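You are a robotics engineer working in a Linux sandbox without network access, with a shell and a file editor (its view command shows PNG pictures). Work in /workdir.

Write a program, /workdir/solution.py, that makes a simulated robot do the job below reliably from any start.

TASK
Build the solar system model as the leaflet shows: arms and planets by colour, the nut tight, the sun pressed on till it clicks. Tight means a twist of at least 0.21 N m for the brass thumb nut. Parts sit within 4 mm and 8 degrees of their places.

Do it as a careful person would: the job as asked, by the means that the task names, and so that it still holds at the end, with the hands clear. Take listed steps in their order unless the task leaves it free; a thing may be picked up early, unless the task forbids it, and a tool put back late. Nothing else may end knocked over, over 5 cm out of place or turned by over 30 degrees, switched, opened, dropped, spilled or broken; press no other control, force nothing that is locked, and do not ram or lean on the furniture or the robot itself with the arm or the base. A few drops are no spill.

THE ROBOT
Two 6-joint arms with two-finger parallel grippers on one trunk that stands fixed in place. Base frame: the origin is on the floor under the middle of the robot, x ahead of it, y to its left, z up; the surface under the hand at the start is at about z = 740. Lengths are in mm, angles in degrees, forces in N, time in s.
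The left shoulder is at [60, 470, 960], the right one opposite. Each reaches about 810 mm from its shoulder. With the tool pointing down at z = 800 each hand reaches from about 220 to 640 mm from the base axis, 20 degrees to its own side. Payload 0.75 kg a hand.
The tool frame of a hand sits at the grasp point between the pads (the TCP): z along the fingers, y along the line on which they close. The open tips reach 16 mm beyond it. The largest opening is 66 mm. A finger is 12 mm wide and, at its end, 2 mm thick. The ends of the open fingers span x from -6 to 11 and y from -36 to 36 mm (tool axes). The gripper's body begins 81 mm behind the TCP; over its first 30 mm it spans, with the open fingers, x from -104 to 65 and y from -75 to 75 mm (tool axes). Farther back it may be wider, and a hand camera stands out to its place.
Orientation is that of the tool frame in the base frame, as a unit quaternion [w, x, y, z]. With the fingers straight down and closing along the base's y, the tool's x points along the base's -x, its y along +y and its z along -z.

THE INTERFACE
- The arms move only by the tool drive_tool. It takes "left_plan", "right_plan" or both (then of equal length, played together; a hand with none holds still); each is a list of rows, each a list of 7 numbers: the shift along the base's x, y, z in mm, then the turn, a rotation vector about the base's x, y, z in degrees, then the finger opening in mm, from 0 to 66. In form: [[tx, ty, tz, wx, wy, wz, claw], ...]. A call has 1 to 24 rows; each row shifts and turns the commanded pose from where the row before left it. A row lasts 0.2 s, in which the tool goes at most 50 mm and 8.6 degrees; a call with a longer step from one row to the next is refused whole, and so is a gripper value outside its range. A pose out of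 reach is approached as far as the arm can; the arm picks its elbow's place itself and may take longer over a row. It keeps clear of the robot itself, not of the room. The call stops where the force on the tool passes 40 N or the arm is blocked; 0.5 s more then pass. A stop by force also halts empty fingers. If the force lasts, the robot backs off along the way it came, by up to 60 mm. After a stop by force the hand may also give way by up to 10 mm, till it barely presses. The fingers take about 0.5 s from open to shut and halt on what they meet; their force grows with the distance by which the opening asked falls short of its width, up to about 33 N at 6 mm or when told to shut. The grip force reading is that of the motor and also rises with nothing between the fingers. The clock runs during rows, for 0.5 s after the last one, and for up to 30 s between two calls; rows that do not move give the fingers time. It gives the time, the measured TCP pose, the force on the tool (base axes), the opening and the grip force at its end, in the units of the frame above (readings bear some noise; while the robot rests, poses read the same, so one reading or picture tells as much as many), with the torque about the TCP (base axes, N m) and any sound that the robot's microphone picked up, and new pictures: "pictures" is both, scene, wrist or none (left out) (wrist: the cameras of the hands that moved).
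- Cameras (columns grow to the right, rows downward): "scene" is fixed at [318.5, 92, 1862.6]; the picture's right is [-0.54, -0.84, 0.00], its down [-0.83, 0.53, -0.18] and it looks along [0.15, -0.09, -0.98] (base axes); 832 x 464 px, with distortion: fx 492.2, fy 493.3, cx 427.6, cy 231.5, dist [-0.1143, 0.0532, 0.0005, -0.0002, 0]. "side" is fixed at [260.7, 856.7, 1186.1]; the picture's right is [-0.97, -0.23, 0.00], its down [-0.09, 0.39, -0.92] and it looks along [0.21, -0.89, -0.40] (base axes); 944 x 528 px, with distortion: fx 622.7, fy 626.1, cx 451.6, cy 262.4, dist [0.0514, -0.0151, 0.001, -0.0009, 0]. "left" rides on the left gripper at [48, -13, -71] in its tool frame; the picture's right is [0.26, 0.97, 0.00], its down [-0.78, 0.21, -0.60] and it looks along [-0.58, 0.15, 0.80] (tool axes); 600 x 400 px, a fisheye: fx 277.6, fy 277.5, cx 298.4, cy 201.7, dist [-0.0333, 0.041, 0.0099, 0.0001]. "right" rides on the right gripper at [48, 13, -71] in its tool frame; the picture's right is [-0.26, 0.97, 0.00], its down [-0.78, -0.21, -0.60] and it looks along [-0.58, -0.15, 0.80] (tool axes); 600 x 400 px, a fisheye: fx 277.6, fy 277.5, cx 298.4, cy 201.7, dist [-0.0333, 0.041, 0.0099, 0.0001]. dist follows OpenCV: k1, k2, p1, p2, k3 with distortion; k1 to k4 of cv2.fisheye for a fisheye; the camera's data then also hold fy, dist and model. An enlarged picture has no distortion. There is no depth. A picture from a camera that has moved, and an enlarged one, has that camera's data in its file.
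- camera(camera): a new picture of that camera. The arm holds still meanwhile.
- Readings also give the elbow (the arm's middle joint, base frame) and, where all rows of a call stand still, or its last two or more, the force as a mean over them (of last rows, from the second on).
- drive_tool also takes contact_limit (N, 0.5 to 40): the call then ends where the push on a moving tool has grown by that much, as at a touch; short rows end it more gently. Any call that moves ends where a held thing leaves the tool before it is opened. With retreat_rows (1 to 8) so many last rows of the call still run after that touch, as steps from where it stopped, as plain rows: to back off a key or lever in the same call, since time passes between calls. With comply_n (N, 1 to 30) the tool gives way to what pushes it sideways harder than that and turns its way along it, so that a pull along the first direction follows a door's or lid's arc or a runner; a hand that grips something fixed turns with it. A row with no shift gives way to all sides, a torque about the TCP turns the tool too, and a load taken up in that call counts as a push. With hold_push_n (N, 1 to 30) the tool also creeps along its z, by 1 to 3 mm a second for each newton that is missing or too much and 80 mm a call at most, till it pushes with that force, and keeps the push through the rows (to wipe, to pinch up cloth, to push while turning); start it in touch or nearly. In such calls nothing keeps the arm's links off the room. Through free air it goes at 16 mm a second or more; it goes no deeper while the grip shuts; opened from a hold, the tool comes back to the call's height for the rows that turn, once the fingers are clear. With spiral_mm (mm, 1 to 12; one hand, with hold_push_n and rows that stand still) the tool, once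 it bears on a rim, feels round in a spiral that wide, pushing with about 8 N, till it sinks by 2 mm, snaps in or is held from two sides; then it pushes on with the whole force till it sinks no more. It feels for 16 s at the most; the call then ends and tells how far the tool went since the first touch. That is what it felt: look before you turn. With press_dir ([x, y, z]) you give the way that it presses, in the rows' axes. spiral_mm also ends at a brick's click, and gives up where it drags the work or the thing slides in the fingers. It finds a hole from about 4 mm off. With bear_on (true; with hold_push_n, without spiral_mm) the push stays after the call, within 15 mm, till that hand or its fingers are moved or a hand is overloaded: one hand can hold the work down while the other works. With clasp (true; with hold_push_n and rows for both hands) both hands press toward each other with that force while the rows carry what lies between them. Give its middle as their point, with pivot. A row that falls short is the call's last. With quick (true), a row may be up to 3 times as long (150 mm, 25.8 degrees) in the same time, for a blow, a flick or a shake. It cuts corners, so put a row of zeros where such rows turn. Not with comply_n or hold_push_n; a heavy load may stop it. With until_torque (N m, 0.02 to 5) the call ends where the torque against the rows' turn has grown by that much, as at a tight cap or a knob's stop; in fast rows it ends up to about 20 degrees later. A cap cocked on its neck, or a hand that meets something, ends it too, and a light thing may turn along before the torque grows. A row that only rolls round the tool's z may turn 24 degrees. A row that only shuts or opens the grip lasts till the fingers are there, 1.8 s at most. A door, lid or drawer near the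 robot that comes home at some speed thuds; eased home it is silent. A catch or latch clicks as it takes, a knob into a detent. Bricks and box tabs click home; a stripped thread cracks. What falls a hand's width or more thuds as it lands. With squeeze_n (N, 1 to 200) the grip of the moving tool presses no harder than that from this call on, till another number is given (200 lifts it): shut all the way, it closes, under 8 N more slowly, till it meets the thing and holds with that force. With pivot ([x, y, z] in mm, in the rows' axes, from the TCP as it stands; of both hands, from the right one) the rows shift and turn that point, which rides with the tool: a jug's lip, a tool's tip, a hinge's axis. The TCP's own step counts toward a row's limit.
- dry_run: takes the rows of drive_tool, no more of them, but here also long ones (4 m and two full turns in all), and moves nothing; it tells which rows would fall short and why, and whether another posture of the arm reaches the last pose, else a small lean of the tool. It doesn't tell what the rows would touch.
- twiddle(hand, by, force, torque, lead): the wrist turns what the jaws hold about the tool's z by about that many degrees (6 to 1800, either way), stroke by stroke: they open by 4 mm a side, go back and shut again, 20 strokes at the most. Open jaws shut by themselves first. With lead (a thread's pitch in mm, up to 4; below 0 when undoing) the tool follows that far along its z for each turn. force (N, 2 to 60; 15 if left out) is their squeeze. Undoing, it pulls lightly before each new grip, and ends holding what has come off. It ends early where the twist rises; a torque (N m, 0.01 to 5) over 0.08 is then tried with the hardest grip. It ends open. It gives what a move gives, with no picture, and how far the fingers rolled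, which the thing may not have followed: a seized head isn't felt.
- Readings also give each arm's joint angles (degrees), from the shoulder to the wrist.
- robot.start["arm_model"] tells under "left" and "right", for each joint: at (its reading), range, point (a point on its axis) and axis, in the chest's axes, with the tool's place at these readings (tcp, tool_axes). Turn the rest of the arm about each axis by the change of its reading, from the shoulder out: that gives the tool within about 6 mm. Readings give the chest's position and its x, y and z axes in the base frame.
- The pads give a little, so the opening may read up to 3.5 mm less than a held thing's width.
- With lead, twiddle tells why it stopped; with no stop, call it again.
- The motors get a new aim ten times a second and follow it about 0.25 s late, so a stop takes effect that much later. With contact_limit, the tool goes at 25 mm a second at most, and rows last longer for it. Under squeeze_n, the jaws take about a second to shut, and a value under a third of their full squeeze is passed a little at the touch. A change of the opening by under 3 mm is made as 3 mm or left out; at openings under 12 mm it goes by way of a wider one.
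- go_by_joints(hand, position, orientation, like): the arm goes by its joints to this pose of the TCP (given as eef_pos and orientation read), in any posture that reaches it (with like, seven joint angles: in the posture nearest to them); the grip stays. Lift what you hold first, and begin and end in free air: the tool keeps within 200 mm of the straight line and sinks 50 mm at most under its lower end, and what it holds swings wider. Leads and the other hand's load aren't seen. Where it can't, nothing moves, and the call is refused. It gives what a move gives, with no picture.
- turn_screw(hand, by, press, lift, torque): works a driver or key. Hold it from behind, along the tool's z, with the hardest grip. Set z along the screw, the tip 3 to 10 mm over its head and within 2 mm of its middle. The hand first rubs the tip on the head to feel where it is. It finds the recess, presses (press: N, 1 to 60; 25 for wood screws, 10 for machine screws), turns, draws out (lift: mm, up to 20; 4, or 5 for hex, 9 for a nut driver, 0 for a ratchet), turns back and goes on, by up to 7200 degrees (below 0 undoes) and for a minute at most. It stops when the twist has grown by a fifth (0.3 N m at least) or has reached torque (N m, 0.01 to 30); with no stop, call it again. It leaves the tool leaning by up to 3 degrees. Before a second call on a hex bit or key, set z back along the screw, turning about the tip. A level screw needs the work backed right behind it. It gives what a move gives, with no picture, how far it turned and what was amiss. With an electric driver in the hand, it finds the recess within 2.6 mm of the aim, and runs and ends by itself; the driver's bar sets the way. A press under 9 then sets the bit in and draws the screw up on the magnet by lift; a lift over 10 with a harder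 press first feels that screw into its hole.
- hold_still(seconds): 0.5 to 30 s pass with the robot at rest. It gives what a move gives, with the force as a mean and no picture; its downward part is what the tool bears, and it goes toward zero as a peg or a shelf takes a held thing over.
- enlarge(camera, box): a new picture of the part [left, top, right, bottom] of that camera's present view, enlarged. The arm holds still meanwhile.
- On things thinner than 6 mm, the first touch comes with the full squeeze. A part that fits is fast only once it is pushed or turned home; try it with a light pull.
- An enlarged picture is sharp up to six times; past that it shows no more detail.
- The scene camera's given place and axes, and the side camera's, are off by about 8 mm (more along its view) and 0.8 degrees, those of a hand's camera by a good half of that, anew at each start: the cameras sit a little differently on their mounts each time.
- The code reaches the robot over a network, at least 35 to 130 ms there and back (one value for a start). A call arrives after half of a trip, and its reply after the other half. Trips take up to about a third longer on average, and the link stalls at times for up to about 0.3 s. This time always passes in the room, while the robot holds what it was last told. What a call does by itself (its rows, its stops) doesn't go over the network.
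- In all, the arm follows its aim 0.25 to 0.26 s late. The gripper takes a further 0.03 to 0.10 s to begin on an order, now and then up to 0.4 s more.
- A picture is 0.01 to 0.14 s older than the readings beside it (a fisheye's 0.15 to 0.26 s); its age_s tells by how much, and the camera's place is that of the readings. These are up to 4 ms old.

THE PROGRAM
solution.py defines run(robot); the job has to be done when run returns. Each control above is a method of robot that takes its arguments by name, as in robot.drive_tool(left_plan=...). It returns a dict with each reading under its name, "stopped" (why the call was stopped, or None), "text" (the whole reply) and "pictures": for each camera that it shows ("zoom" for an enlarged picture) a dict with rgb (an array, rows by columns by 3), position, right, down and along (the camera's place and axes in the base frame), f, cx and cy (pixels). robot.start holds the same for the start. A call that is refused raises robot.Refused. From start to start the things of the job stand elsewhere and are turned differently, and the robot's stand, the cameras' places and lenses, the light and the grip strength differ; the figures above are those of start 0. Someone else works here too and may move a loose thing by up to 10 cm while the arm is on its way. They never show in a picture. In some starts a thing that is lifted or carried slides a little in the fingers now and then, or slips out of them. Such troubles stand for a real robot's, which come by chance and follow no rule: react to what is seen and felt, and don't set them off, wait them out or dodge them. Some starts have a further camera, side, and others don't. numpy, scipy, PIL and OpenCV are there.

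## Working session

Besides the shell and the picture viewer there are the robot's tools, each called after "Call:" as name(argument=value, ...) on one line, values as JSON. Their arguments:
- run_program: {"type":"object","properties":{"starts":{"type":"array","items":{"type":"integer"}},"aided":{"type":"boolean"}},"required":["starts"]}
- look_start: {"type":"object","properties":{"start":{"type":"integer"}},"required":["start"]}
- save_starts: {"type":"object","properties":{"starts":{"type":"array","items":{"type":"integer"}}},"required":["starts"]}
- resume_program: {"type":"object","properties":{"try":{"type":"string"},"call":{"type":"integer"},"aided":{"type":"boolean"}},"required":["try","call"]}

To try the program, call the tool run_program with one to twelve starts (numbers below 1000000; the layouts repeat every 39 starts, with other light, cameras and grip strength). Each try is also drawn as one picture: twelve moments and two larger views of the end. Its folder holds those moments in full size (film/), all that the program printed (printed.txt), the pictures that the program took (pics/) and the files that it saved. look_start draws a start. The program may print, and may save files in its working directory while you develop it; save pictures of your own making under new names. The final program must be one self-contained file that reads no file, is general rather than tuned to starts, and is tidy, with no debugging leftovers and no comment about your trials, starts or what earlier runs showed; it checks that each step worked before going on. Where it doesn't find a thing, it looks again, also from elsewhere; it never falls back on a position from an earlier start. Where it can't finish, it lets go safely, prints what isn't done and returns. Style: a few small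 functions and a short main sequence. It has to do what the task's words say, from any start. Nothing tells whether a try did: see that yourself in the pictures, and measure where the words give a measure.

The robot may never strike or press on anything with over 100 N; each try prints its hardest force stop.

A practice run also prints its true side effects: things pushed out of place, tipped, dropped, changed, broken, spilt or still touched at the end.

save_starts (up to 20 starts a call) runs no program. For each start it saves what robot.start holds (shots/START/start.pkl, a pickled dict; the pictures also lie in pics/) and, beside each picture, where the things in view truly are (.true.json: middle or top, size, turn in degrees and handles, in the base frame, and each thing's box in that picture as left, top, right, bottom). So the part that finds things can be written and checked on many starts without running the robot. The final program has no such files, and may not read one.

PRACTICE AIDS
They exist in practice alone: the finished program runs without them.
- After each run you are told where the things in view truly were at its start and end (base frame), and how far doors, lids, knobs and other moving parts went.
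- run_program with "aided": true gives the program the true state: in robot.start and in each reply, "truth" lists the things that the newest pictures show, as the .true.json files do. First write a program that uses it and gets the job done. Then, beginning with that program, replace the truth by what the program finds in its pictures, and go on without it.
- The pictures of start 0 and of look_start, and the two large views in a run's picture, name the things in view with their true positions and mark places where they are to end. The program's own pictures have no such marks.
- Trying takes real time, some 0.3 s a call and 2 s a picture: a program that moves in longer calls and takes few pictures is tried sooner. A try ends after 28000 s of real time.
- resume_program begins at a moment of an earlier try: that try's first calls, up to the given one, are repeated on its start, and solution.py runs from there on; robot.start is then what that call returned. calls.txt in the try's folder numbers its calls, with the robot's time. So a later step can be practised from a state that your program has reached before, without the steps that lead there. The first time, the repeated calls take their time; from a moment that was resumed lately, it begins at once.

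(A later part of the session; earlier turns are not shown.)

```bash
cd /workdir && cat src/f_hand.py src/g_bench.py
```

```text
# ---------------------------------------------------------------- the hands
OPEN = 66.
STILL = np.zeros(6)
MOUNT = {hand: pose([48, 12.8 * s, -70.9], axes([-.58, -.155 * s, .8], [-.259 * s, .966, 0])) for hand, s in SIDE.items()}
FLAW_SPREAD = np.array([[20, 20, 3, .4, .4, 4], [1.5, 1.5, 1.5, .3, 3, .3], [1.5, 1.5, 1.5, .3, 3, .3], [1.5, 1.5, 1.5, .3, .3, 4],
                        [.7, .7, .7, .2, 4, .2], [.5, .5, .3, .2, .2, 4], [8, 8, 8, .6, .6, .6]]).ravel()
BAND = np.array([.23, .8, .36, .17, .38, .18])  # degrees by which friction lets each joint trail its aim
TREMOR = np.array([.05, .15, .2, .12, .22, .15])  # degrees by which each joint misses when it moves
STIFFNESS = np.array([43, 265, 227, 10.4, 37, 10.4])  # N m per radian
SUBSETS = np.array([[i >> j & 1 for j in range(6)] for i in range(1, 64)], bool)
FINGER = np.array([(-73, -25, 19, 5, 28), (-48, -33, 27, 4, 28), (16, -2.5, 8, 0, 2)])  # z, x from and to, y from and to


def finger_points(levels, across):
    """Points round the outline of one shut finger at each level along it."""
    ends = [[np.interp(z, FINGER[:, 0], column) for column in FINGER.T] for z in levels]
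    return np.array([(x, y, z) for z, x0, x1, y0, y1 in ends for x in np.linspace(x0, x1, across) for y in (y0, y1)])


def body_solids(side):
    """The gripper's rail, its housing, the camera, the bracket opposite and the wrist."""
    return [box([-22, -75, -98], [24, 75, -73], 'black'), box([-42, -22, -135], [30, 22, -87], 'black'),
            box([24, 13 * side - 11, -94], [63, 13 * side + 11, -72], 'black'), box([-104, -23, -138], [-42, 23, -96], 'black'),
            box([-40, -40, -225], [40, 40, -135], 'black')]


def lattice(solid):
    """Points about 14 mm apart on the faces of a box."""
    grid = np.stack(np.meshgrid(*[np.linspace(-1, 1, int(h / 7) + 2) for h in solid.half]), -1).reshape(-1, 3)
    return at(solid.T, grid[np.abs(grid).max(1) == 1] * solid.half)


class Trouble(Exception):
    """A step did not work as it should."""


class Hopeless(Exception):
    """The job cannot be finished."""


class Hand:
    """One arm with its gripper and camera. Poses are true ones: the readings corrected by the flaws found in calibration."""

    def __init__(self, bench, name):
        self.bench, self.name, self.side = bench, name, SIDE[name]
        self.opening, self.held, self.cast, self.sightings = OPEN, None, np.zeros(2), []
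        self.body, self.slack = body_solids(self.side), np.zeros(6)
        self.fingers = [Hull(finger_points(FINGER[:, 0], 2) * [1, s, 1], 'black') for s in (-1, 1)]
        finger, body = finger_points(24 - np.geomspace(8, 97, 14), 5), np.vstack([lattice(s) for s in self.body])
        self.points = np.vstack([finger, finger * [1, -1, 1], body])
        self.travel = np.repeat([.5 * Y, -.5 * Y, 0 * Y], [len(finger), len(finger), len(body)], 0)
        self.radii = np.r_[np.tile(.04 * (16 - finger[:, 2]), 2), np.full(len(body), 5.), np.full(12, 45.)]
        self.set_flaws(np.zeros(42))

    def set_flaws(self, flaws):
        self.flaws = flaws
        *self.joint_flaws, camera = (pose(f[:3], rot(f[3:])) for f in flaws.reshape(7, 6))
        self.mount = MOUNT[self.name] @ camera
        self.zeros = flaws[[5, 10, 16, 23, 28, 35]] * [self.side, 1, 1, self.side, 1, self.side]

    @property
    def other(self):
        return next(hand for hand in self.bench.hands if hand is not self)

    def reads(self, what):
        return self.bench.readings[self.name + '_' + what]

    def joints(self):
        return np.delete(self.reads('joint angles'), 2)

    def told(self):
        return pose(self.reads('eef_pos'), Rotation.from_quat(np.roll(self.reads('orientation'), -1)).as_matrix())

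    def true_at(self, q):
        return links(self.name, q, self.joint_flaws)[-1]

    def error_at(self, q):
        return self.true_at(q) @ inv(forward(self.name, q))

    @property
    def T(self):
        return self.error_at(self.joints()) @ self.told()

    def solve(self, T):
        """The joint readings at which the tool is at these poses."""
        return inverse(self.name, pose(-self.flaws[:3]) @ T) - self.zeros

    def bones(self, T, q):
        """The shoulder, the elbow and the wrist."""
        swing, lift = self.side * (q[0] + self.zeros[0]), np.radians(q[1] + self.zeros[1] + ELBOW_SET)
        top = shoulder(self.name) + self.flaws[:3]
        return top, top + UPPER * (np.sin(lift) * heading(swing) + np.cos(lift) * Z), at(T, -HAND * Z)

    def skin(self, T, q, opening):
        """Points and radii of balls that cover the gripper and the arm."""
        top, elbow, wrist = self.bones(T, q)
        arm = [np.linspace(top, elbow, 7)[2:], np.linspace(elbow, wrist, 8)[1:]]
        return np.vstack([at(T, self.points + opening * self.travel), *arm]), self.radii

    def gripper(self, T, opening):
        fingers = [finger.moved(T @ pose(s * opening / 2 * Y)) for finger, s in zip(self.fingers, (-1, 1))]
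        return fingers + placed(self.body, T)

    def solids(self, T=None, opening=None):
        """The gripper and the arm as solids, at a tool pose or where they are now."""
        T, opening = (self.T, self.reads('finger_gap')) if T is None else (T, opening)
        bones = self.bones(T, self.solve(T))
        return self.gripper(T, opening) + [box([-38, -38, -20], [38, 38, norm(b - a)], 'black', pose(a, axes(b - a, Z + .01 * X)))
                                           for a, b in zip(bones, bones[1:])]

    def drive(self, steps, **options):
        rows = [[*map(float, step), float(self.opening)] for step in steps]
        for i in range(0, len(rows), 24):
            reply = self.bench.call('drive_tool', **{self.name + '_plan': rows[i:i + 24]}, **options)
            if reply['stopped']:
                self.slack = np.zeros(6)
                break
        self.check_grip()
        return reply

    def roll(self, degrees, rate, rest=0, **options):
        """Turns the tool about its own axis, clockwise as seen from the wrist, by so many degrees a row."""
        n = int(abs(degrees) / rate) + 1
        self.slack = np.zeros(6)
        return self.drive([np.r_[0, 0, 0, self.told()[:3, 2] * degrees / n]] * n + [STILL] * rest, **options)

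    def twist(self):
        """The torque with which the tool turns clockwise."""
        return -self.told()[:3, 2] @ self.reads('ft_torque')

    def check_grip(self):
        part = self.held
        if part and self.reads('finger_gap') < part.grasp.width * .65 - 1.5:
            self.held = None
            part.put(pose((TABLE + 20 - part.centre[2]) * Z) @ part.T)
            raise Trouble(f'the {part.name} slipped out of the {self.name} hand')

    def set_opening(self, opening, **options):
        self.opening = float(np.clip(opening, 0, OPEN))
        self.drive([STILL] * 3, **options)

    def swing(self, stations, mm=40., rest=0, **options):
        """Moves the aim through these joint readings one after the other, by at most so many mm a row.
        Each joint's friction band is taken up first, so that all joints set off together."""
        start = q = self.joints()
        way, slack = [q], self.slack
        for goal in stations:
            fine = [forward(self.name, x) for x in np.linspace(q, goal, 7)]
            moves = np.array([gap_between(a, b) for a, b in zip(fine, fine[1:])])
            n = int(6 * max(np.linalg.norm(moves[:, :3], axis=1).max() / mm, np.linalg.norm(moves[:, 3:], axis=1).max() / 7.3)) + 1
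            way, q = way + list(np.linspace(q, goal, n + 1)[1:]), goal
        trails = BAND * np.sign(np.diff(way, axis=0).round(4))
        aims = [start, start + trails[0] - slack, *(way[1:] + trails - slack)]
        aims = aims[:2] + [x for a, b in zip(aims[1:], aims[2:]) for x in np.linspace(a, b, 2 + self.too_far(a, b))[1:]]
        tools = [forward(self.name, aim) for aim in aims]
        reply = self.drive([gap_between(a, b) for a, b in zip(tools, tools[1:])] + [STILL] * rest, **options)
        if not reply['stopped']:
            self.slack = np.clip(trails[-1] + (q - self.joints()) * (np.abs(q - start).max() < 6), -BAND, BAND)
        return reply

    def too_far(self, a, b):
        step = gap_between(forward(self.name, a), forward(self.name, b))
        return norm(step[:3]) > 49 or norm(step[3:]) > 8.5

    def jacobian(self, point):
        """How a point that rides with the tool shifts, and how the tool turns, for a degree of each joint."""
        frames = np.array(links(self.name, self.joints(), self.joint_flaws)[:6])
        spins = np.einsum('nij,nj->ni', frames[:, :3, :3], [self.side * Z, Y, Y, self.side * Z, Y, self.side * Z])
        return np.vstack([np.radians(np.cross(spins, point - frames[:, :3, 3])).T, spins.T])

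    def miss(self, T, point=12 * Z):
        """How far a point of the tool is from where it is with the tool at T, and how far the tool is turned from there."""
        return gap_between(self.T @ pose(point), T @ pose(point))

    def along(self, way, **options):
        """Moves the tool through true poses."""
        stations = self.solve(np.array([self.T, *way]))
        spare = np.minimum(stations - Q_LOW, Q_HIGH - stations)
        if (spare[-1] < np.minimum(spare[0], 0) - 3).any():
            raise Trouble(f'a place is out of the {self.name} hand\'s reach')
        return self.swing(stations[1:] - stations[0] + self.joints(), **options)

    def line_to(self, T, within=2., tries=3, point=12 * Z, weights=(1, 1, 1, .7, .7, .7), **options):
        """Goes straight to T, then corrects what is left with those joints whose move gains more than their tremor loses.
        Returns the weighted miss."""
        for _ in range(tries):
            miss = self.miss(T, point)
            if norm(miss * weights) < within:
                break
            if norm(miss[:3]) > 8 or norm(miss[3:]) > 4:
                step, n = gap_between(self.T, T), int(norm(miss) / 25) + 1
                self.along([nudge(self.T, step * (i + 1) / n) for i in range(n)], **options)
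            else:
                J = np.array(weights)[:, None] * self.jacobian(at(self.T, point))
                moves = [subset * np.linalg.lstsq(J * subset, miss * weights, rcond=None)[0] for subset in SUBSETS]
                best = min(moves, key=lambda move: norm(J @ move - miss * weights) ** 2 + norm(J * TREMOR * (move != 0)) ** 2)
                self.swing([self.joints() + best], **options)
        return norm(self.miss(T, point) * weights)

    def lean(self, force, point=12 * Z, **options):
        """Adds to the aim what makes the soft joints press with this force at a point of the tool."""
        torques = np.degrees(self.jacobian(at(self.T, point))[:3]).T @ force / 1000
        return self.swing([self.joints() + np.degrees(torques / STIFFNESS)], **options)

    def push(self, force, seconds, **options):
        """Goes straight down until it presses with this force."""
        here, below = (forward(self.name, q)[:3, 3] for q in self.solve(np.array([self.T, pose(-15 * Z) @ self.T])))
        self.drive([STILL] * int(5 * seconds), hold_push_n=force, press_dir=unit(below - here).tolist(), **options)
        self.slack = np.zeros(6)

    def picture(self, target, radius):
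        """An enlarged view of what lies within a radius of a point."""
        p = at(inv(self.T @ self.mount), target)
        middle = np.clip(np.array([298, 201]) + 277 * np.radians(angle(p, Z)) * unit(p[:2]), 0, [599, 399])
        half = max(277 * np.arctan(radius / norm(p)), 34)
        frame = np.clip([middle - half, middle + half], 0, [599, 399]).astype(int)
        view = View(self.bench.call('enlarge', camera=self.name, box=frame.ravel().tolist())['pictures']['zoom'], self.cast)
        view.joints = self.joints()
        view.T, view.hiders = self.camera_at(view), self.solids()[:2] + self.other.solids()
        return view

    def camera_at(self, view):
        return self.error_at(view.joints) @ view.told @ inv(MOUNT[self.name]) @ self.mount

    def find_flaws(self):
        """Finds the flaws of the joints and of the camera's mount that explain all sightings of the base."""
        def misfit(flaws):
            self.set_flaws(flaws)
            return np.concatenate([weight @ gap_between(T, self.camera_at(view) @ seen)
                                   for view, seen, T, weight in self.sightings] + [flaws / FLAW_SPREAD])
        flaws = self.flaws
        for i in range(4):
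            r = misfit(flaws)
            if i < 2:
                J = np.array([(misfit(flaws + d) - r) / .01 for d in .01 * np.eye(42)]).T
            w = 1 / (1 + (r / 3) ** 2 * (i > 0))
            flaws = flaws - np.linalg.solve((J.T * w) @ J, (J.T * w) @ r)
        return np.linalg.norm(misfit(flaws)[:-42].reshape(-1, 6), axis=1)


def facing(yaw, lean=0., way=0.):
    """Tool axes with the fingers down and the camera toward the bearing yaw; the hand leans toward the bearing way."""
    return rot(lean * heading(way + 90)) @ axes(-Z, heading(yaw))


def random_axes(n, lean):
    """Random tool axes with the fingers within so many degrees of straight down."""
    tilts = Rotation.from_rotvec(lean * RANDOM.random((n, 1)) ** .6 * unit(RANDOM.normal(size=(n, 3)) * [1, 1, 0]), degrees=True)
    return tilts.as_matrix() @ axes(-Z, RANDOM.normal(size=(n, 3)))


# ---------------------------------------------------------------- the robot at its table
CLUTTER = TABLE + 75  # whatever lies loose on the table or the boards stays below this level


class Bench:
    """The robot with its two hands, and all that is known of the parts on the table."""

    def __init__(self, robot):
        self.robot, self.readings = robot, robot.start
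        self.hands = [Hand(self, name) for name in SIDE]
        self.parts = make_parts()
        self.base, self.site, self.edge, self.space = self.parts['base'], None, 210., None
        self.snags, self.clicks = [], 0

    def call(self, control, **arguments):
        try:
            reply = getattr(self.robot, control)(**arguments)
        except self.robot.Refused as refusal:
            raise Trouble(f'the robot refused a move: {refusal}')
        if 'left_eef_pos' in reply:
            self.readings = reply
        self.clicks += any('heard' in line and 'click' in line for line in reply['text'].splitlines())
        return reply

    def free_hand(self, point):
        """The empty hand that is best placed for a point."""
        return min((hand for hand in self.hands if not hand.held), key=lambda hand: norm(shoulder(hand.name) - point))

    def solids(self, *but):
        return [s for part in self.parts.values() if part not in but and part.local is not None for s in placed(part.solids, part.T)]

    def loose(self):
        return [part for part in self.parts.values() if part.on and not part.carrier and part.local is not None]

    def model(self):
        """The base and the parts that are seated on it."""
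        return [part for part in self.parts.values() if part.seated]

    def fitted(self):
        """The solids of the seated parts, in the base's frame."""
        return [s for part in self.model()[1:] for s in placed(part.solids, inv(self.base.T) @ part.T)]

    def walls(self):
        """The robot's own stand, and the back of the table, where the leaflet leans."""
        return [box([-300, -700, 0], [155, 700, 840], 'black'),
                box([0, -700, -50], [300, 700, 280], 'unknown', pose([self.edge + 430, 0, TABLE], rot(30 * Y)))]

    def room(self, hand, more=()):
        """All that a hand has to keep clear of on its way."""
        clutter = box([self.edge, -700, 0], [1000, 700, CLUTTER], 'unknown')
        return Room(self.solids(hand.held) + self.walls() + hand.other.solids() + [clutter, *more])

    def on_table(self, places):
        return (places[:, 0] > self.edge - 30) & (places[:, 0] < self.edge + 450) & (np.abs(places[:, 1]) < 640)
```

```bash
cd /workdir && cat src/h_plan.py src/i_look.py
```

```text
# ---------------------------------------------------------------- planning ways
MARGIN = 22.


def clearance(hand, room, T, q, far=MARGIN):
    """How far the hand, with what it holds, keeps from the room's solids at a tool pose."""
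    points, radii = hand.skin(T, q, hand.held.grasp.width if hand.held else hand.opening)
    if hand.held:
        points, radii = np.vstack([points, at(T @ hand.held.local, hand.held.skin)]), np.r_[radii, np.ones(len(hand.held.skin))]
    return room.clearance(points, radii, far)


def way_is_free(hand, room, stations, ends):
    """Whether a way through joint readings keeps the margin, which may shrink toward the clearances at its two ends."""
    way = [stations[0]]
    for a, b in zip(stations, stations[1:]):
        way += list(np.linspace(a, b, int(np.abs(b - a) @ [10, 10, 8, 3, 3, 2] / 35) + 2)[1:])
    for i in RANDOM.permutation(len(way)):
        needed = min(MARGIN, *(end - 2 + np.abs(way[i] - way[k]) @ [1.5, 1.5, 1, .3, .3, .2] for end, k in zip(ends, (0, -1))))
        if clearance(hand, room, hand.true_at(way[i]), way[i]) < needed:
            return False
    return True


def find_way(hand, goal):
    """The shortest of many ways that back off, cross over and come in to the goal's joint readings, if any is free."""
    room, start = hand.bench.room(hand), hand.joints()
    ends, legs = [clearance(hand, room, hand.true_at(q), q) for q in (start, goal)], []
    for q in (start, goal):
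        backs = [hand.solve(hand.true_at(q) @ pose(-back * Z)) for back in (50, 110)]
        legs.append([q - [0, lift, 0, 0, 0, 0] for lift in (0, 3, 7, 12, 20)] + [back for back in backs if strain(back) < np.inf])
    ways = [[start, a, b, goal] for a in legs[0] for b in legs[1]]
    for way in ways * 3:
        via = (way[1] + way[2]) / 2 + RANDOM.normal(0, 1, 6) * [14, 10, 20, 15, 15, 30] + [0, -12, 12, 0, 0, 0]
        ways += [[*way[:2], via, *way[2:]]] * bool(np.isfinite(strain(via)))
    ways.sort(key=lambda way: np.linalg.norm(np.diff(way, axis=0) * [1, 1, 1, .4, .4, .3], axis=1).sum())
    return next((way[1:] for way in ways if way_is_free(hand, room, way, ends)), None)


def travel(hand, T, rest=0):
    """Takes the hand to about the pose T by a free way; the other hand is parked where it bars all ways."""
    way = find_way(hand, hand.solve(T))
    if way is None and not hand.other.held:
        park(hand.other)
        way = find_way(hand, hand.solve(T))
    if way is None or hand.swing(way, rest=rest)['stopped']:
        raise Trouble(f'the {hand.name} hand has no free way')


def park(hand):
    """Takes a hand out of the other's way and out of the view from above."""
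    goal = hand.solve(pose([230, -480 * hand.side, 1060], facing(180 - 20 * hand.side)))
    if np.abs(goal - hand.joints()).max() > 5:
        way = find_way(hand, goal)
        if way is None or hand.swing(way)['stopped']:
            raise Trouble(f'the {hand.name} hand cannot get out of the way')


def vantage(hand, points, hiders, wish, span=(170, 280), margin=MARGIN, avoid=(), n=2500):
    """A tool pose from which the hand's camera sees the points. wish gives the cost of lines of sight and postures."""
    target, room = points.mean(0), hand.bench.room(hand, avoid)
    R, distance = random_axes(n, 75), RANDOM.uniform(*span, (n, 1))
    off_axis = RANDOM.uniform(np.clip(np.linalg.norm(points - target, axis=1).max() / distance, .28, .7), .8)
    sights = np.einsum('nij,nj->ni', R, np.cos(off_axis) * Z - np.sin(off_axis) * unit(hand.mount[:3, 3] * [1, 1, 0]))
    eyes = target - distance * sights
    tools = poses(eyes - R @ hand.mount[:3, 3], R)
    q = hand.solve(tools)
    costs = strain(q) + wish(sights, q) + distance[:, 0] / 150 + np.abs(q - hand.joints()).max(1) / 250
    best, least = None, np.inf
    for i in np.argsort(costs)[:500]:
        if costs[i] < least and clearance(hand, room, tools[i], q[i], margin) >= margin:
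            depth = cast(hiders + hand.gripper(tools[i], hand.opening)[:2], eyes[i], unit(points - eyes[i]))[1]
            cost = costs[i] + 4 * np.mean(depth < np.linalg.norm(points - eyes[i], axis=1))
            best, least = (tools[i], cost) if cost < least else (best, least)
    if best is None:
        raise Trouble(f'the {hand.name} hand finds no place to look from')
    return best


# ---------------------------------------------------------------- planning grasps
Grasp = namedtuple('Grasp', 'G point width cost')  # the tool's pose in the part's frame, and the point between the pads
Hold = namedtuple('Hold', 'cost hand grasp T opening')  # a grasp that works with the part at pose T
PASSING = 2.  # the cost of passing a part from hand to hand


def grasps(hand, part, more=False):
    """Random grasps at the part's handles in which the fingers touch it nowhere else."""
    own = Room(part.solids)
    for i in range(700 * (more or not part.grasps)):
        handle = part.handles[i % len(part.handles)]
        point, depth = handle.start + RANDOM.random() * (handle.end - handle.start), RANDOM.uniform(*handle.depths)
        y = unit(RANDOM.normal(size=3) * handle.closing)
        R = axes(np.cross(y, np.cross(RANDOM.normal(0, handle.lean, 3) - Z, y)), y) @ rot(-90 * Z)
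        G = pose(point - R @ [.17 * depth * (part.kind != 'nut') + .3, 0, depth], R)
        if own.clearance(at(G, hand.points + (handle.width + 3) * hand.travel), hand.radii[:len(hand.points)], 3) > .9:
            part.grasps.append(Grasp(G, point, handle.width, handle.cost + (depth - handle.depths[0]) / 6))
    return part.grasps


def holds(hand, choices, places, extra, room, plays, floor):
    """For each grasp, the hold at the best of the part's places at which the hand gets to it and away again.
    extra is the cost of each place, plays are the gaps beside the part to try, floor gives the fingers' lowest level."""
    tools = places[None] @ np.array([grasp.G for grasp in choices])[:, None]
    q = hand.solve(tools)
    costs = strain(q) + strain(hand.solve(pose(80 * Z) @ tools)) + strain(hand.solve(tools @ pose(-90 * Z)))
    costs = costs / 3 + extra + (angle(tools[..., :3, 2], -Z) / 45) ** 2
    found = []
    for grasp, cost, tool, joints in zip(choices, costs, tools, q):
        best = Hold(np.inf, hand, grasp, None, None)
        for k, play in [(k, play) for k in np.argsort(cost + RANDOM.random(len(cost)) / 4)[:3] for play in plays]:
            opening, tight = min(grasp.width + 2 * play, OPEN), .12 * (plays[0] - play)
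            if cost[k] + tight < best.cost - .2:
                points, radii = hand.skin(tool[k], joints[k], opening)
                spare = (points[:, 2] - 2 * np.minimum(radii, 10)).min() - floor(grasp)
                gap = min(room.clearance(points - back * tool[k][:3, 2], radii, 8) for back in (0, 15, 40)) if spare > .3 else 0
                total = cost[k] + tight + 3 / max(gap, .1) + .5 / (max(spare, 0) + .5) + grasp.cost
                best = Hold(total, hand, grasp, places[k], opening) if gap > .8 and total < best.cost else best
        found.append(best)
    return found


def pick_holds(hand, part, choices):
    """The holds by which a hand can take a part from where it rests. An arm may be gripped a little askew."""
    skin, bench = at(part.T, part.skin), hand.bench
    skews = np.array([0, -12, 12, -24, 24] if part.kind == 'arm' else [0])
    places = np.array([part.T @ pose(part.middle) @ turn(skew * X) @ pose(-part.middle) for skew in skews])

    def floor(grasp):
        return skin[np.linalg.norm((skin - at(part.T, grasp.point))[:, :2], axis=1) < 8 + grasp.width / 2, 2].min() - .5

    return holds(hand, choices, places, np.abs(skews) / 8, Room(bench.solids(part) + bench.walls() + bench.snags), (9, 5), floor)


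def seat_holds(hand, part, choices, short=0.):
    """The holds by which a hand can bring a part to its seat, or so much short of it, and let go of it there."""
    places = np.array([part.goal @ pose(short * Z, rot(way * Z)) for way in ([0] if part.kind == 'arm' else range(0, 360, 15))])
    room = Room(hand.bench.solids(part) + hand.bench.walls())
    found = holds(hand, choices, places, 0., room, (5, 3), lambda grasp: TABLE + 12)
    return [hold._replace(cost=hold.cost + (norm(hold.grasp.point[:2]) / 22) ** 2) for hold in found]


def hands_apart(a, b):
    """How far two grippers at the same part keep from each other, also while either comes or goes."""
    gaps = []
    for mover, holder in ((a, b), (b, a)):
        room, hand = Room(holder.hand.gripper(holder.grasp.G, holder.grasp.width)), mover.hand
        points = hand.points + min(mover.grasp.width + 12, OPEN) * hand.travel
        for back in (0, 25):
            gaps.append(room.clearance(at(mover.grasp.G, points - back * Z), hand.radii[:len(points)], 10))
            if gaps[-1] < 3:
                return gaps[-1]
    return min(gaps)


def meeting(give, take, n=6000):
    """A pose of the part in the air at which both hands can hold it, or None."""
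    bench, R = give.hand.bench, random_axes(n, 70)
    tools = poses(RANDOM.uniform([bench.edge + 70, -150, 880], [bench.edge + 260, 150, 960], (n, 3)), R)
    places, costs = tools @ inv(give.grasp.G), (tools[:, 2, 3] - 880) / 100
    for hold in (give, take):
        for back in (0, 60):
            costs = costs + strain(hold.hand.solve(places @ hold.grasp.G @ pose(-back * Z))) / 2
        costs = costs + (angle((places @ hold.grasp.G)[:, :3, 2], -Z) / 60) ** 4
    fixed = bench.solids(*(hand.held for hand in bench.hands)) + bench.walls()
    for i in np.argsort(costs)[:40]:
        if costs[i] < 5 and all(clear_of(hold, places[i], Room(fixed), MARGIN + 3) for hold in (give, take)) and \
                clear_of(take, places[i], Room(give.hand.solids(tools[i], give.grasp.width)[-3:]), 15):
            return places[i]


def clear_of(hold, T, room, margin):
    tool = T @ hold.grasp.G
    return room.clearance(*hold.hand.skin(tool, hold.hand.solve(tool), hold.opening), margin) >= margin


def best_pair(gives, takes, limit):
    """The cheapest two holds, below a cost, by which one hand can pass the part to the other."""
    gives, takes = ([hold for hold in found if hold.cost < limit] for found in (gives, takes))
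    pairs = sorted(((a.cost + b.cost, a, b) for a in gives for b in takes), key=lambda pair: pair[0])
    best = (limit, None, None)
    for cost, a, b in [pairs[int(i)] for i in np.unique(np.geomspace(1, len(pairs) + .5, 4000).astype(int)) - 1] if pairs else []:
        if cost < best[0] - .8:
            gap = hands_apart(a, b)
            if gap >= 3 and cost + 8 / gap < best[0] - .1 and meeting(a, b) is not None:
                best = (cost + 8 / gap, a, b)
    return best


def plan(bench, part):
    """The hold by which to pick a part up so that it can be seated, by the same hand or after passing it to the other."""
    picks, seats, known = {hand: [] for hand in bench.hands}, {hand: [] for hand in bench.hands}, 0
    for good_enough in (7, 9, 11, 13, 16, 20, 40):
        choices = grasps(bench.hands[0], part, known > 0)[known:]
        known += len(choices)
        for hand in bench.hands:
            picks[hand] += pick_holds(hand, part, choices)
            seats[hand] += seat_holds(hand, part, choices)
        best = min(((a.cost + b.cost - a.grasp.cost, a, b) for hand in bench.hands for a, b in zip(picks[hand], seats[hand])),
                   key=lambda way: way[0])
        for hand in bench.hands:
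            cost, a, b = best_pair(picks[hand], seats[hand.other], min(best[0] - PASSING, 30))
            best = (cost + PASSING, a, b) if a else best
        if best[0] < good_enough:
            note('PLAN', part.name, known, best[0], *map(brief, best[1:]))
            return best[1]
    raise Trouble(f'no hand can bring the {part.name} to its place')


def present_hold(hand):
    part = hand.held
    return Hold(0., hand, part.grasp._replace(G=inv(part.local)), part.T, part.grasp.width + 12)


def onward(hand):
    """The hold by which to seat the held part: the present grasp, or one of the other hand."""
    part, now = hand.held, present_hold(hand)
    best = min((seat_holds(hand, part, [now.grasp], short)[0] for short in (0, 5)), key=lambda hold: hold.cost)
    best = best_pair([now], seat_holds(hand.other, part, grasps(hand.other, part)), min(best.cost - 2 * PASSING, 30))[2] or best
    if best.cost == np.inf:
        raise Trouble(f'the {part.name} cannot be seated as it is held')
    note('ONWARD', brief(best))
    return best


# ---------------------------------------------------------------- looking
def table_edge(view):
    """How far ahead the table begins: where the picture changes most from the floor's colour to a brighter one."""
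    x, y = np.meshgrid(np.arange(170., 400), np.arange(-450., 450, 15))
    pixels = view.pixels(np.stack([x, y, 0 * x + TABLE], -1))
    blue = np.log(sample(view.rgb, pixels)[..., 2] + 6)
    rise = (blue[:, 8:] - blue[:, :-8]) * BELIEF[PAINT['floor'], view.cell(pixels[:, :-8])] * view.inside(pixels[:, 8:])
    return x[0, 4:-4][rise.mean(0).argmax()]


def free_space(view, edge):
    """Places on the table, each with its distance from the two boards and from the table's rim."""
    places = np.stack(np.meshgrid(edge + np.arange(-5., 440, 10), np.arange(-750., 750, 10), [TABLE]), -1)[:, :, 0]
    pixels = view.pixels(places)
    table, wood = (BELIEF[PAINT[paint], view.cell(pixels)] * view.inside(pixels) for paint in ('table', 'wood'))
    free = np.zeros(table.shape, np.uint8)
    for shown, value in ((table > .5, 1), (wood > np.maximum(table, .5), 0)):
        patches = cv2.findContours(shown.view(np.uint8), cv2.RETR_EXTERNAL, cv2.CHAIN_APPROX_SIMPLE)[0]
        large = [patch for patch in patches if cv2.contourArea(patch) > 150]
        for patch in [np.vstack(large)] if value else large:
            cv2.fillConvexPoly(free, cv2.convexHull(patch), value)
    free[:, [0, -1]] = free[[0, -1]] = 0
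    return places.reshape(-1, 3), 10 * cv2.distanceTransform(free, cv2.DIST_L2, 5).ravel() - 5


def overview(bench):
    """Parks both hands and joins enlarged views from above into one sharp picture of the table, at a pixel to the mm."""
    for hand in bench.hands:
        park(hand)
    whole = View(bench.call('camera', camera='scene')['pictures']['scene'])
    bench.edge, eye = table_edge(whole), whole.T[:3, 3]
    y, x = np.meshgrid(np.arange(640., -640, -1), bench.edge + np.arange(470., -40, -1))
    points = np.stack([x, y, 0 * x + TABLE], -1)
    rgb, tiles = np.zeros(points.shape, np.float32), np.clip(whole.pixels(points) // (whole.size / 3), 0, 2) @ [1, 3]
    for tile in np.unique(tiles):
        frame = np.clip((np.array([[-.03], [1.03]]) + [tile % 3, tile // 3]) * whole.size / 3, 0, whole.size - 1).astype(int)
        zoom = bench.call('enlarge', camera='scene', box=frame.ravel().tolist())['pictures']['zoom']
        rgb[tiles == tile] = sample(zoom['rgb'], View(zoom).pixels(points[tiles == tile]))
    view = View(dict(rgb=rgb, position=eye, along=-Z, right=-Y, f=eye[2] - TABLE, cx=y[0, 0] - eye[1], cy=x[0, 0] - eye[0]))
    keep(view)
    return [view]


def sweep(bench):
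    """Wide views of all the table with the hands' cameras."""
    views = []
    for y, x in ((400, 110), (400, 300), (130, 300), (130, 110), (-130, 110), (-130, 300), (-400, 300), (-400, 110)):
        place = np.array([bench.edge + x, y, TABLE])
        hand, points = bench.free_hand(place), place + 120 * np.array([X, Y, -X, -Y])
        travel(hand, vantage(hand, points, hand.other.solids(), lambda sights, q: (angle(sights, -Z) / 30) ** 2, (280, 400)), rest=3)
        views.append(hand.picture(place, 190))
    return views


def pick_out(bench, parts, views):
    """Notes where each of the parts shows best in views of the table; a place counts for less
    where another part accounts for what is seen, or where a closer look has failed before."""
    def worth(view, part, match):
        eye, points = view.T[:3, 3], at(match.T, part.core)
        covered = np.mean(cast(bench.solids(), eye, unit(points - eye))[0] >= 0)
        return match.score * (1 - .8 * covered) * .3 ** sum(norm(miss - at(match.T, part.middle)) < 25 for miss in part.misses)

    model, found = [s for part in bench.model() for s in placed(part.solids, part.T)], []
    for part in parts:
        part.put(None)
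        found += [(view, part, match) for view in views for match in find([view], part, bench.on_table, model, 4)]
    while found:
        view, part, match = best = max(found, key=lambda sighting: worth(*sighting))
        note('picked out', part.name, worth(*best), match.score, at(match.T, part.middle), int(angle(match.T[:3, 2], Z)))
        part.put(match.T)
        found = [sighting for sighting in found if sighting[1] is not part]


def upright(T):
    return pose([*T[:2, 3], TABLE], rot(bearing(T[:3, 0]) * Z))


def find_base(view, base, fitted=()):
    """The base's pose from one view of all of it, and the share of its outline that is seen; fitted are the solids on it."""
    navy = np.argwhere(BELIEF[PAINT['navy']][view.cells[::3, ::3]] > .5)[:, ::-1] * 3
    places = view.on_level(navy, TABLE + 18)
    if len(places) < 50:
        return None, 0.
    middles = RANDOM.choice(places, 1500) + 62 * unit(RANDOM.normal(size=(1500, 3)) * [1, 1, 0])
    middle = middles[(np.abs(cdist(middles, RANDOM.choice(places, 1500)) - 63) < 16).sum(1).argmax()]
    guesses = upright(pose(middle)) @ base.spins
    T = fit([view], base.solids[:2], guesses[0], spread([8, 8, .1], .1), (), reaches([view], guesses[0], 10))[0]
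    guesses = upright(T) @ base.spins
    T = guesses[glance([view], base, guesses).argmax()]
    T, _, share, _ = fit([view], base.solids, T, spread([3, 3, .1], [.1, .1, 4]), placed(fitted, T), reaches([view], T, 4))
    return upright(T), share


def sight_base(view, base, reach):
    """The base's pose as a view shows it, its covariance and the share of its outline seen."""
    return fit([view], base.solids, slide(view, base.solids, base.T, (), reach)[0], spread(10, 4), (), (14, 10, 7, 4, 3))[:3]


def base_from_above(bench):
    """Notes the base's pose as the overview shows it, and returns the overview."""
    views = overview(bench)
    T, share = find_base(views[0], bench.base, bench.fitted())
    note('base from above', share, None if T is None else (T[:3, 3], bearing(T[:3, 0])))
    if share < .3:
        raise Trouble('the base is not to be seen from above')
    bench.base.put(T)
    return views


def calibrate(hand):
    """Looks at the base in many postures, and finds the arm's flaws from where it shows."""
    base, hand.sightings, failures = hand.bench.base, [], 0
    hand.set_flaws(np.zeros(42))
    while len(hand.sightings) < 12:
        known = np.array([sighting[0].joints for sighting in hand.sightings] or [hand.joints() + 90])
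        rough = len(hand.sightings) < 2

        def wish(sights, q):
            return 2 * (angle(sights, -Z) > 58) - cdist(q * [4, 3, 2, 1, 1, .6], known * [4, 3, 2, 1, 1, .6]).min(1) / 25

        travel(hand, vantage(hand, at(base.T, base.core), [], wish, (190, 380), 90 if rough else 45), rest=3)
        view = hand.picture(at(base.T, 30 * Z), 135 if rough else 100)
        T, covariance, share = sight_base(view, base, 60 if rough else 20)
        note('calibrate', hand.name, share, gap_between(base.T, T))
        failures = 0 if share > .45 else failures + 1
        if failures == 3:
            raise Trouble(f'the {hand.name} camera does not make out the base')
        if not failures:
            hand.cast = view.cast
            hand.sightings.append((view, inv(view.T) @ T, base.T, np.linalg.inv(np.linalg.cholesky(covariance + spread(.2, .08)))))
            misfits = hand.find_flaws()
    note('misfits', misfits)
    hand.sightings = []


def sameness(sights, points, views):
    """The cost of lines of sight to the points that are like those of earlier views."""
    return sum(2.5 * np.exp(-(angle(sights, points.mean(0) - view.T[:3, 3]) / 40) ** 2) for view in views)


def look(hand, part, earlier=(), span=(170, 280)):
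    """A view of a part from a side that differs from those of the earlier views."""
    bench, T, hand.opening = hand.bench, part.T, OPEN
    points = at(T, part.core)

    def wish(sights, q):
        along = np.abs(sights @ T[:3, 0]) if part.kind == 'arm' else 0
        return ((angle(sights, -Z) - 42) / 22) ** 2 + along + sameness(sights, points, earlier)

    travel(hand, vantage(hand, points, bench.solids(part) + hand.other.solids(), wish, span), rest=3)
    return hand.picture(at(T, part.middle), part.size + 22)


def locate_base(bench):
    """Makes out the base's pose afresh with a free hand's camera; if need be it is first looked for from above."""
    base, views = bench.base, []
    for count in range(6):
        if count == 3:
            base_from_above(bench)
        views.append(look(bench.free_hand(base.centre), base, views, (220, 330)))
        T, share = find_base(views[-1], base, bench.fitted())
        note('locate base', share, None if T is None else gap_between(base.T, T))
        if share > .5 - .03 * count:
            return base.put(T)
    raise Trouble('the base is not to be seen')


def look_closely(bench, part):
    """Notes a loose part's pose as close views show it, and returns these; none if it is not where it is thought to be."""
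    hand, hiders, centre, views = bench.free_hand(part.centre), bench.solids(part), part.centre, []
    for count in range(1, 5):
        views = views[-2:] + [look(hand, part, views)]
        if count > 1:
            found = find(views, part, lambda places: np.linalg.norm(places - centre, axis=1) < part.size + 60, hiders)
            found.append(track(views, part, part.T, about_middle(part, part.T, 3, 5), hiders))
            T, score, plain = aim_stem(views, part, max(found, key=lambda match: match.score), hiders)
            note('locate', part.name, count, score, at(T, part.middle), int(angle(T[:3, 2], Z)), norm(at(T, part.middle) - part.centre))
            if score > .15:
                part.put(T)
            if score > .5 - .08 * count and (plain or count == 4):
                return views
            if score < .04 * count - .03:
                break
    part.misses.append(centre)


def locate(bench, part):
    """Finds a loose part, where it was or else anywhere on the table. Returns close views that show it."""
    for search in (None, overview, overview, sweep, overview, sweep):
        if search:
            pick_out(bench, [part], search(bench))
        if part.local is not None and (views := look_closely(bench, part)):
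            part.misses = []
            return views
    raise Hopeless(f'the {part.name} is nowhere to be seen')


def look_over(bench, parts):
    """Looks at the model from above; those of the parts that do not show in their places count as loose again."""
    view, base = overview(bench)[0], bench.base
    view.slack = 4
    views = fit([view], base.solids, base.T, spread(.1, [.1, .1, 1]), placed(bench.fitted(), base.T))[3]
    for part in parts:
        note('look over', part.name, overlap(views, part, part.T, bench.solids(part)))
        if overlap(views, part, part.T, bench.solids(part)) < .3:
            part.put(part.T)
```

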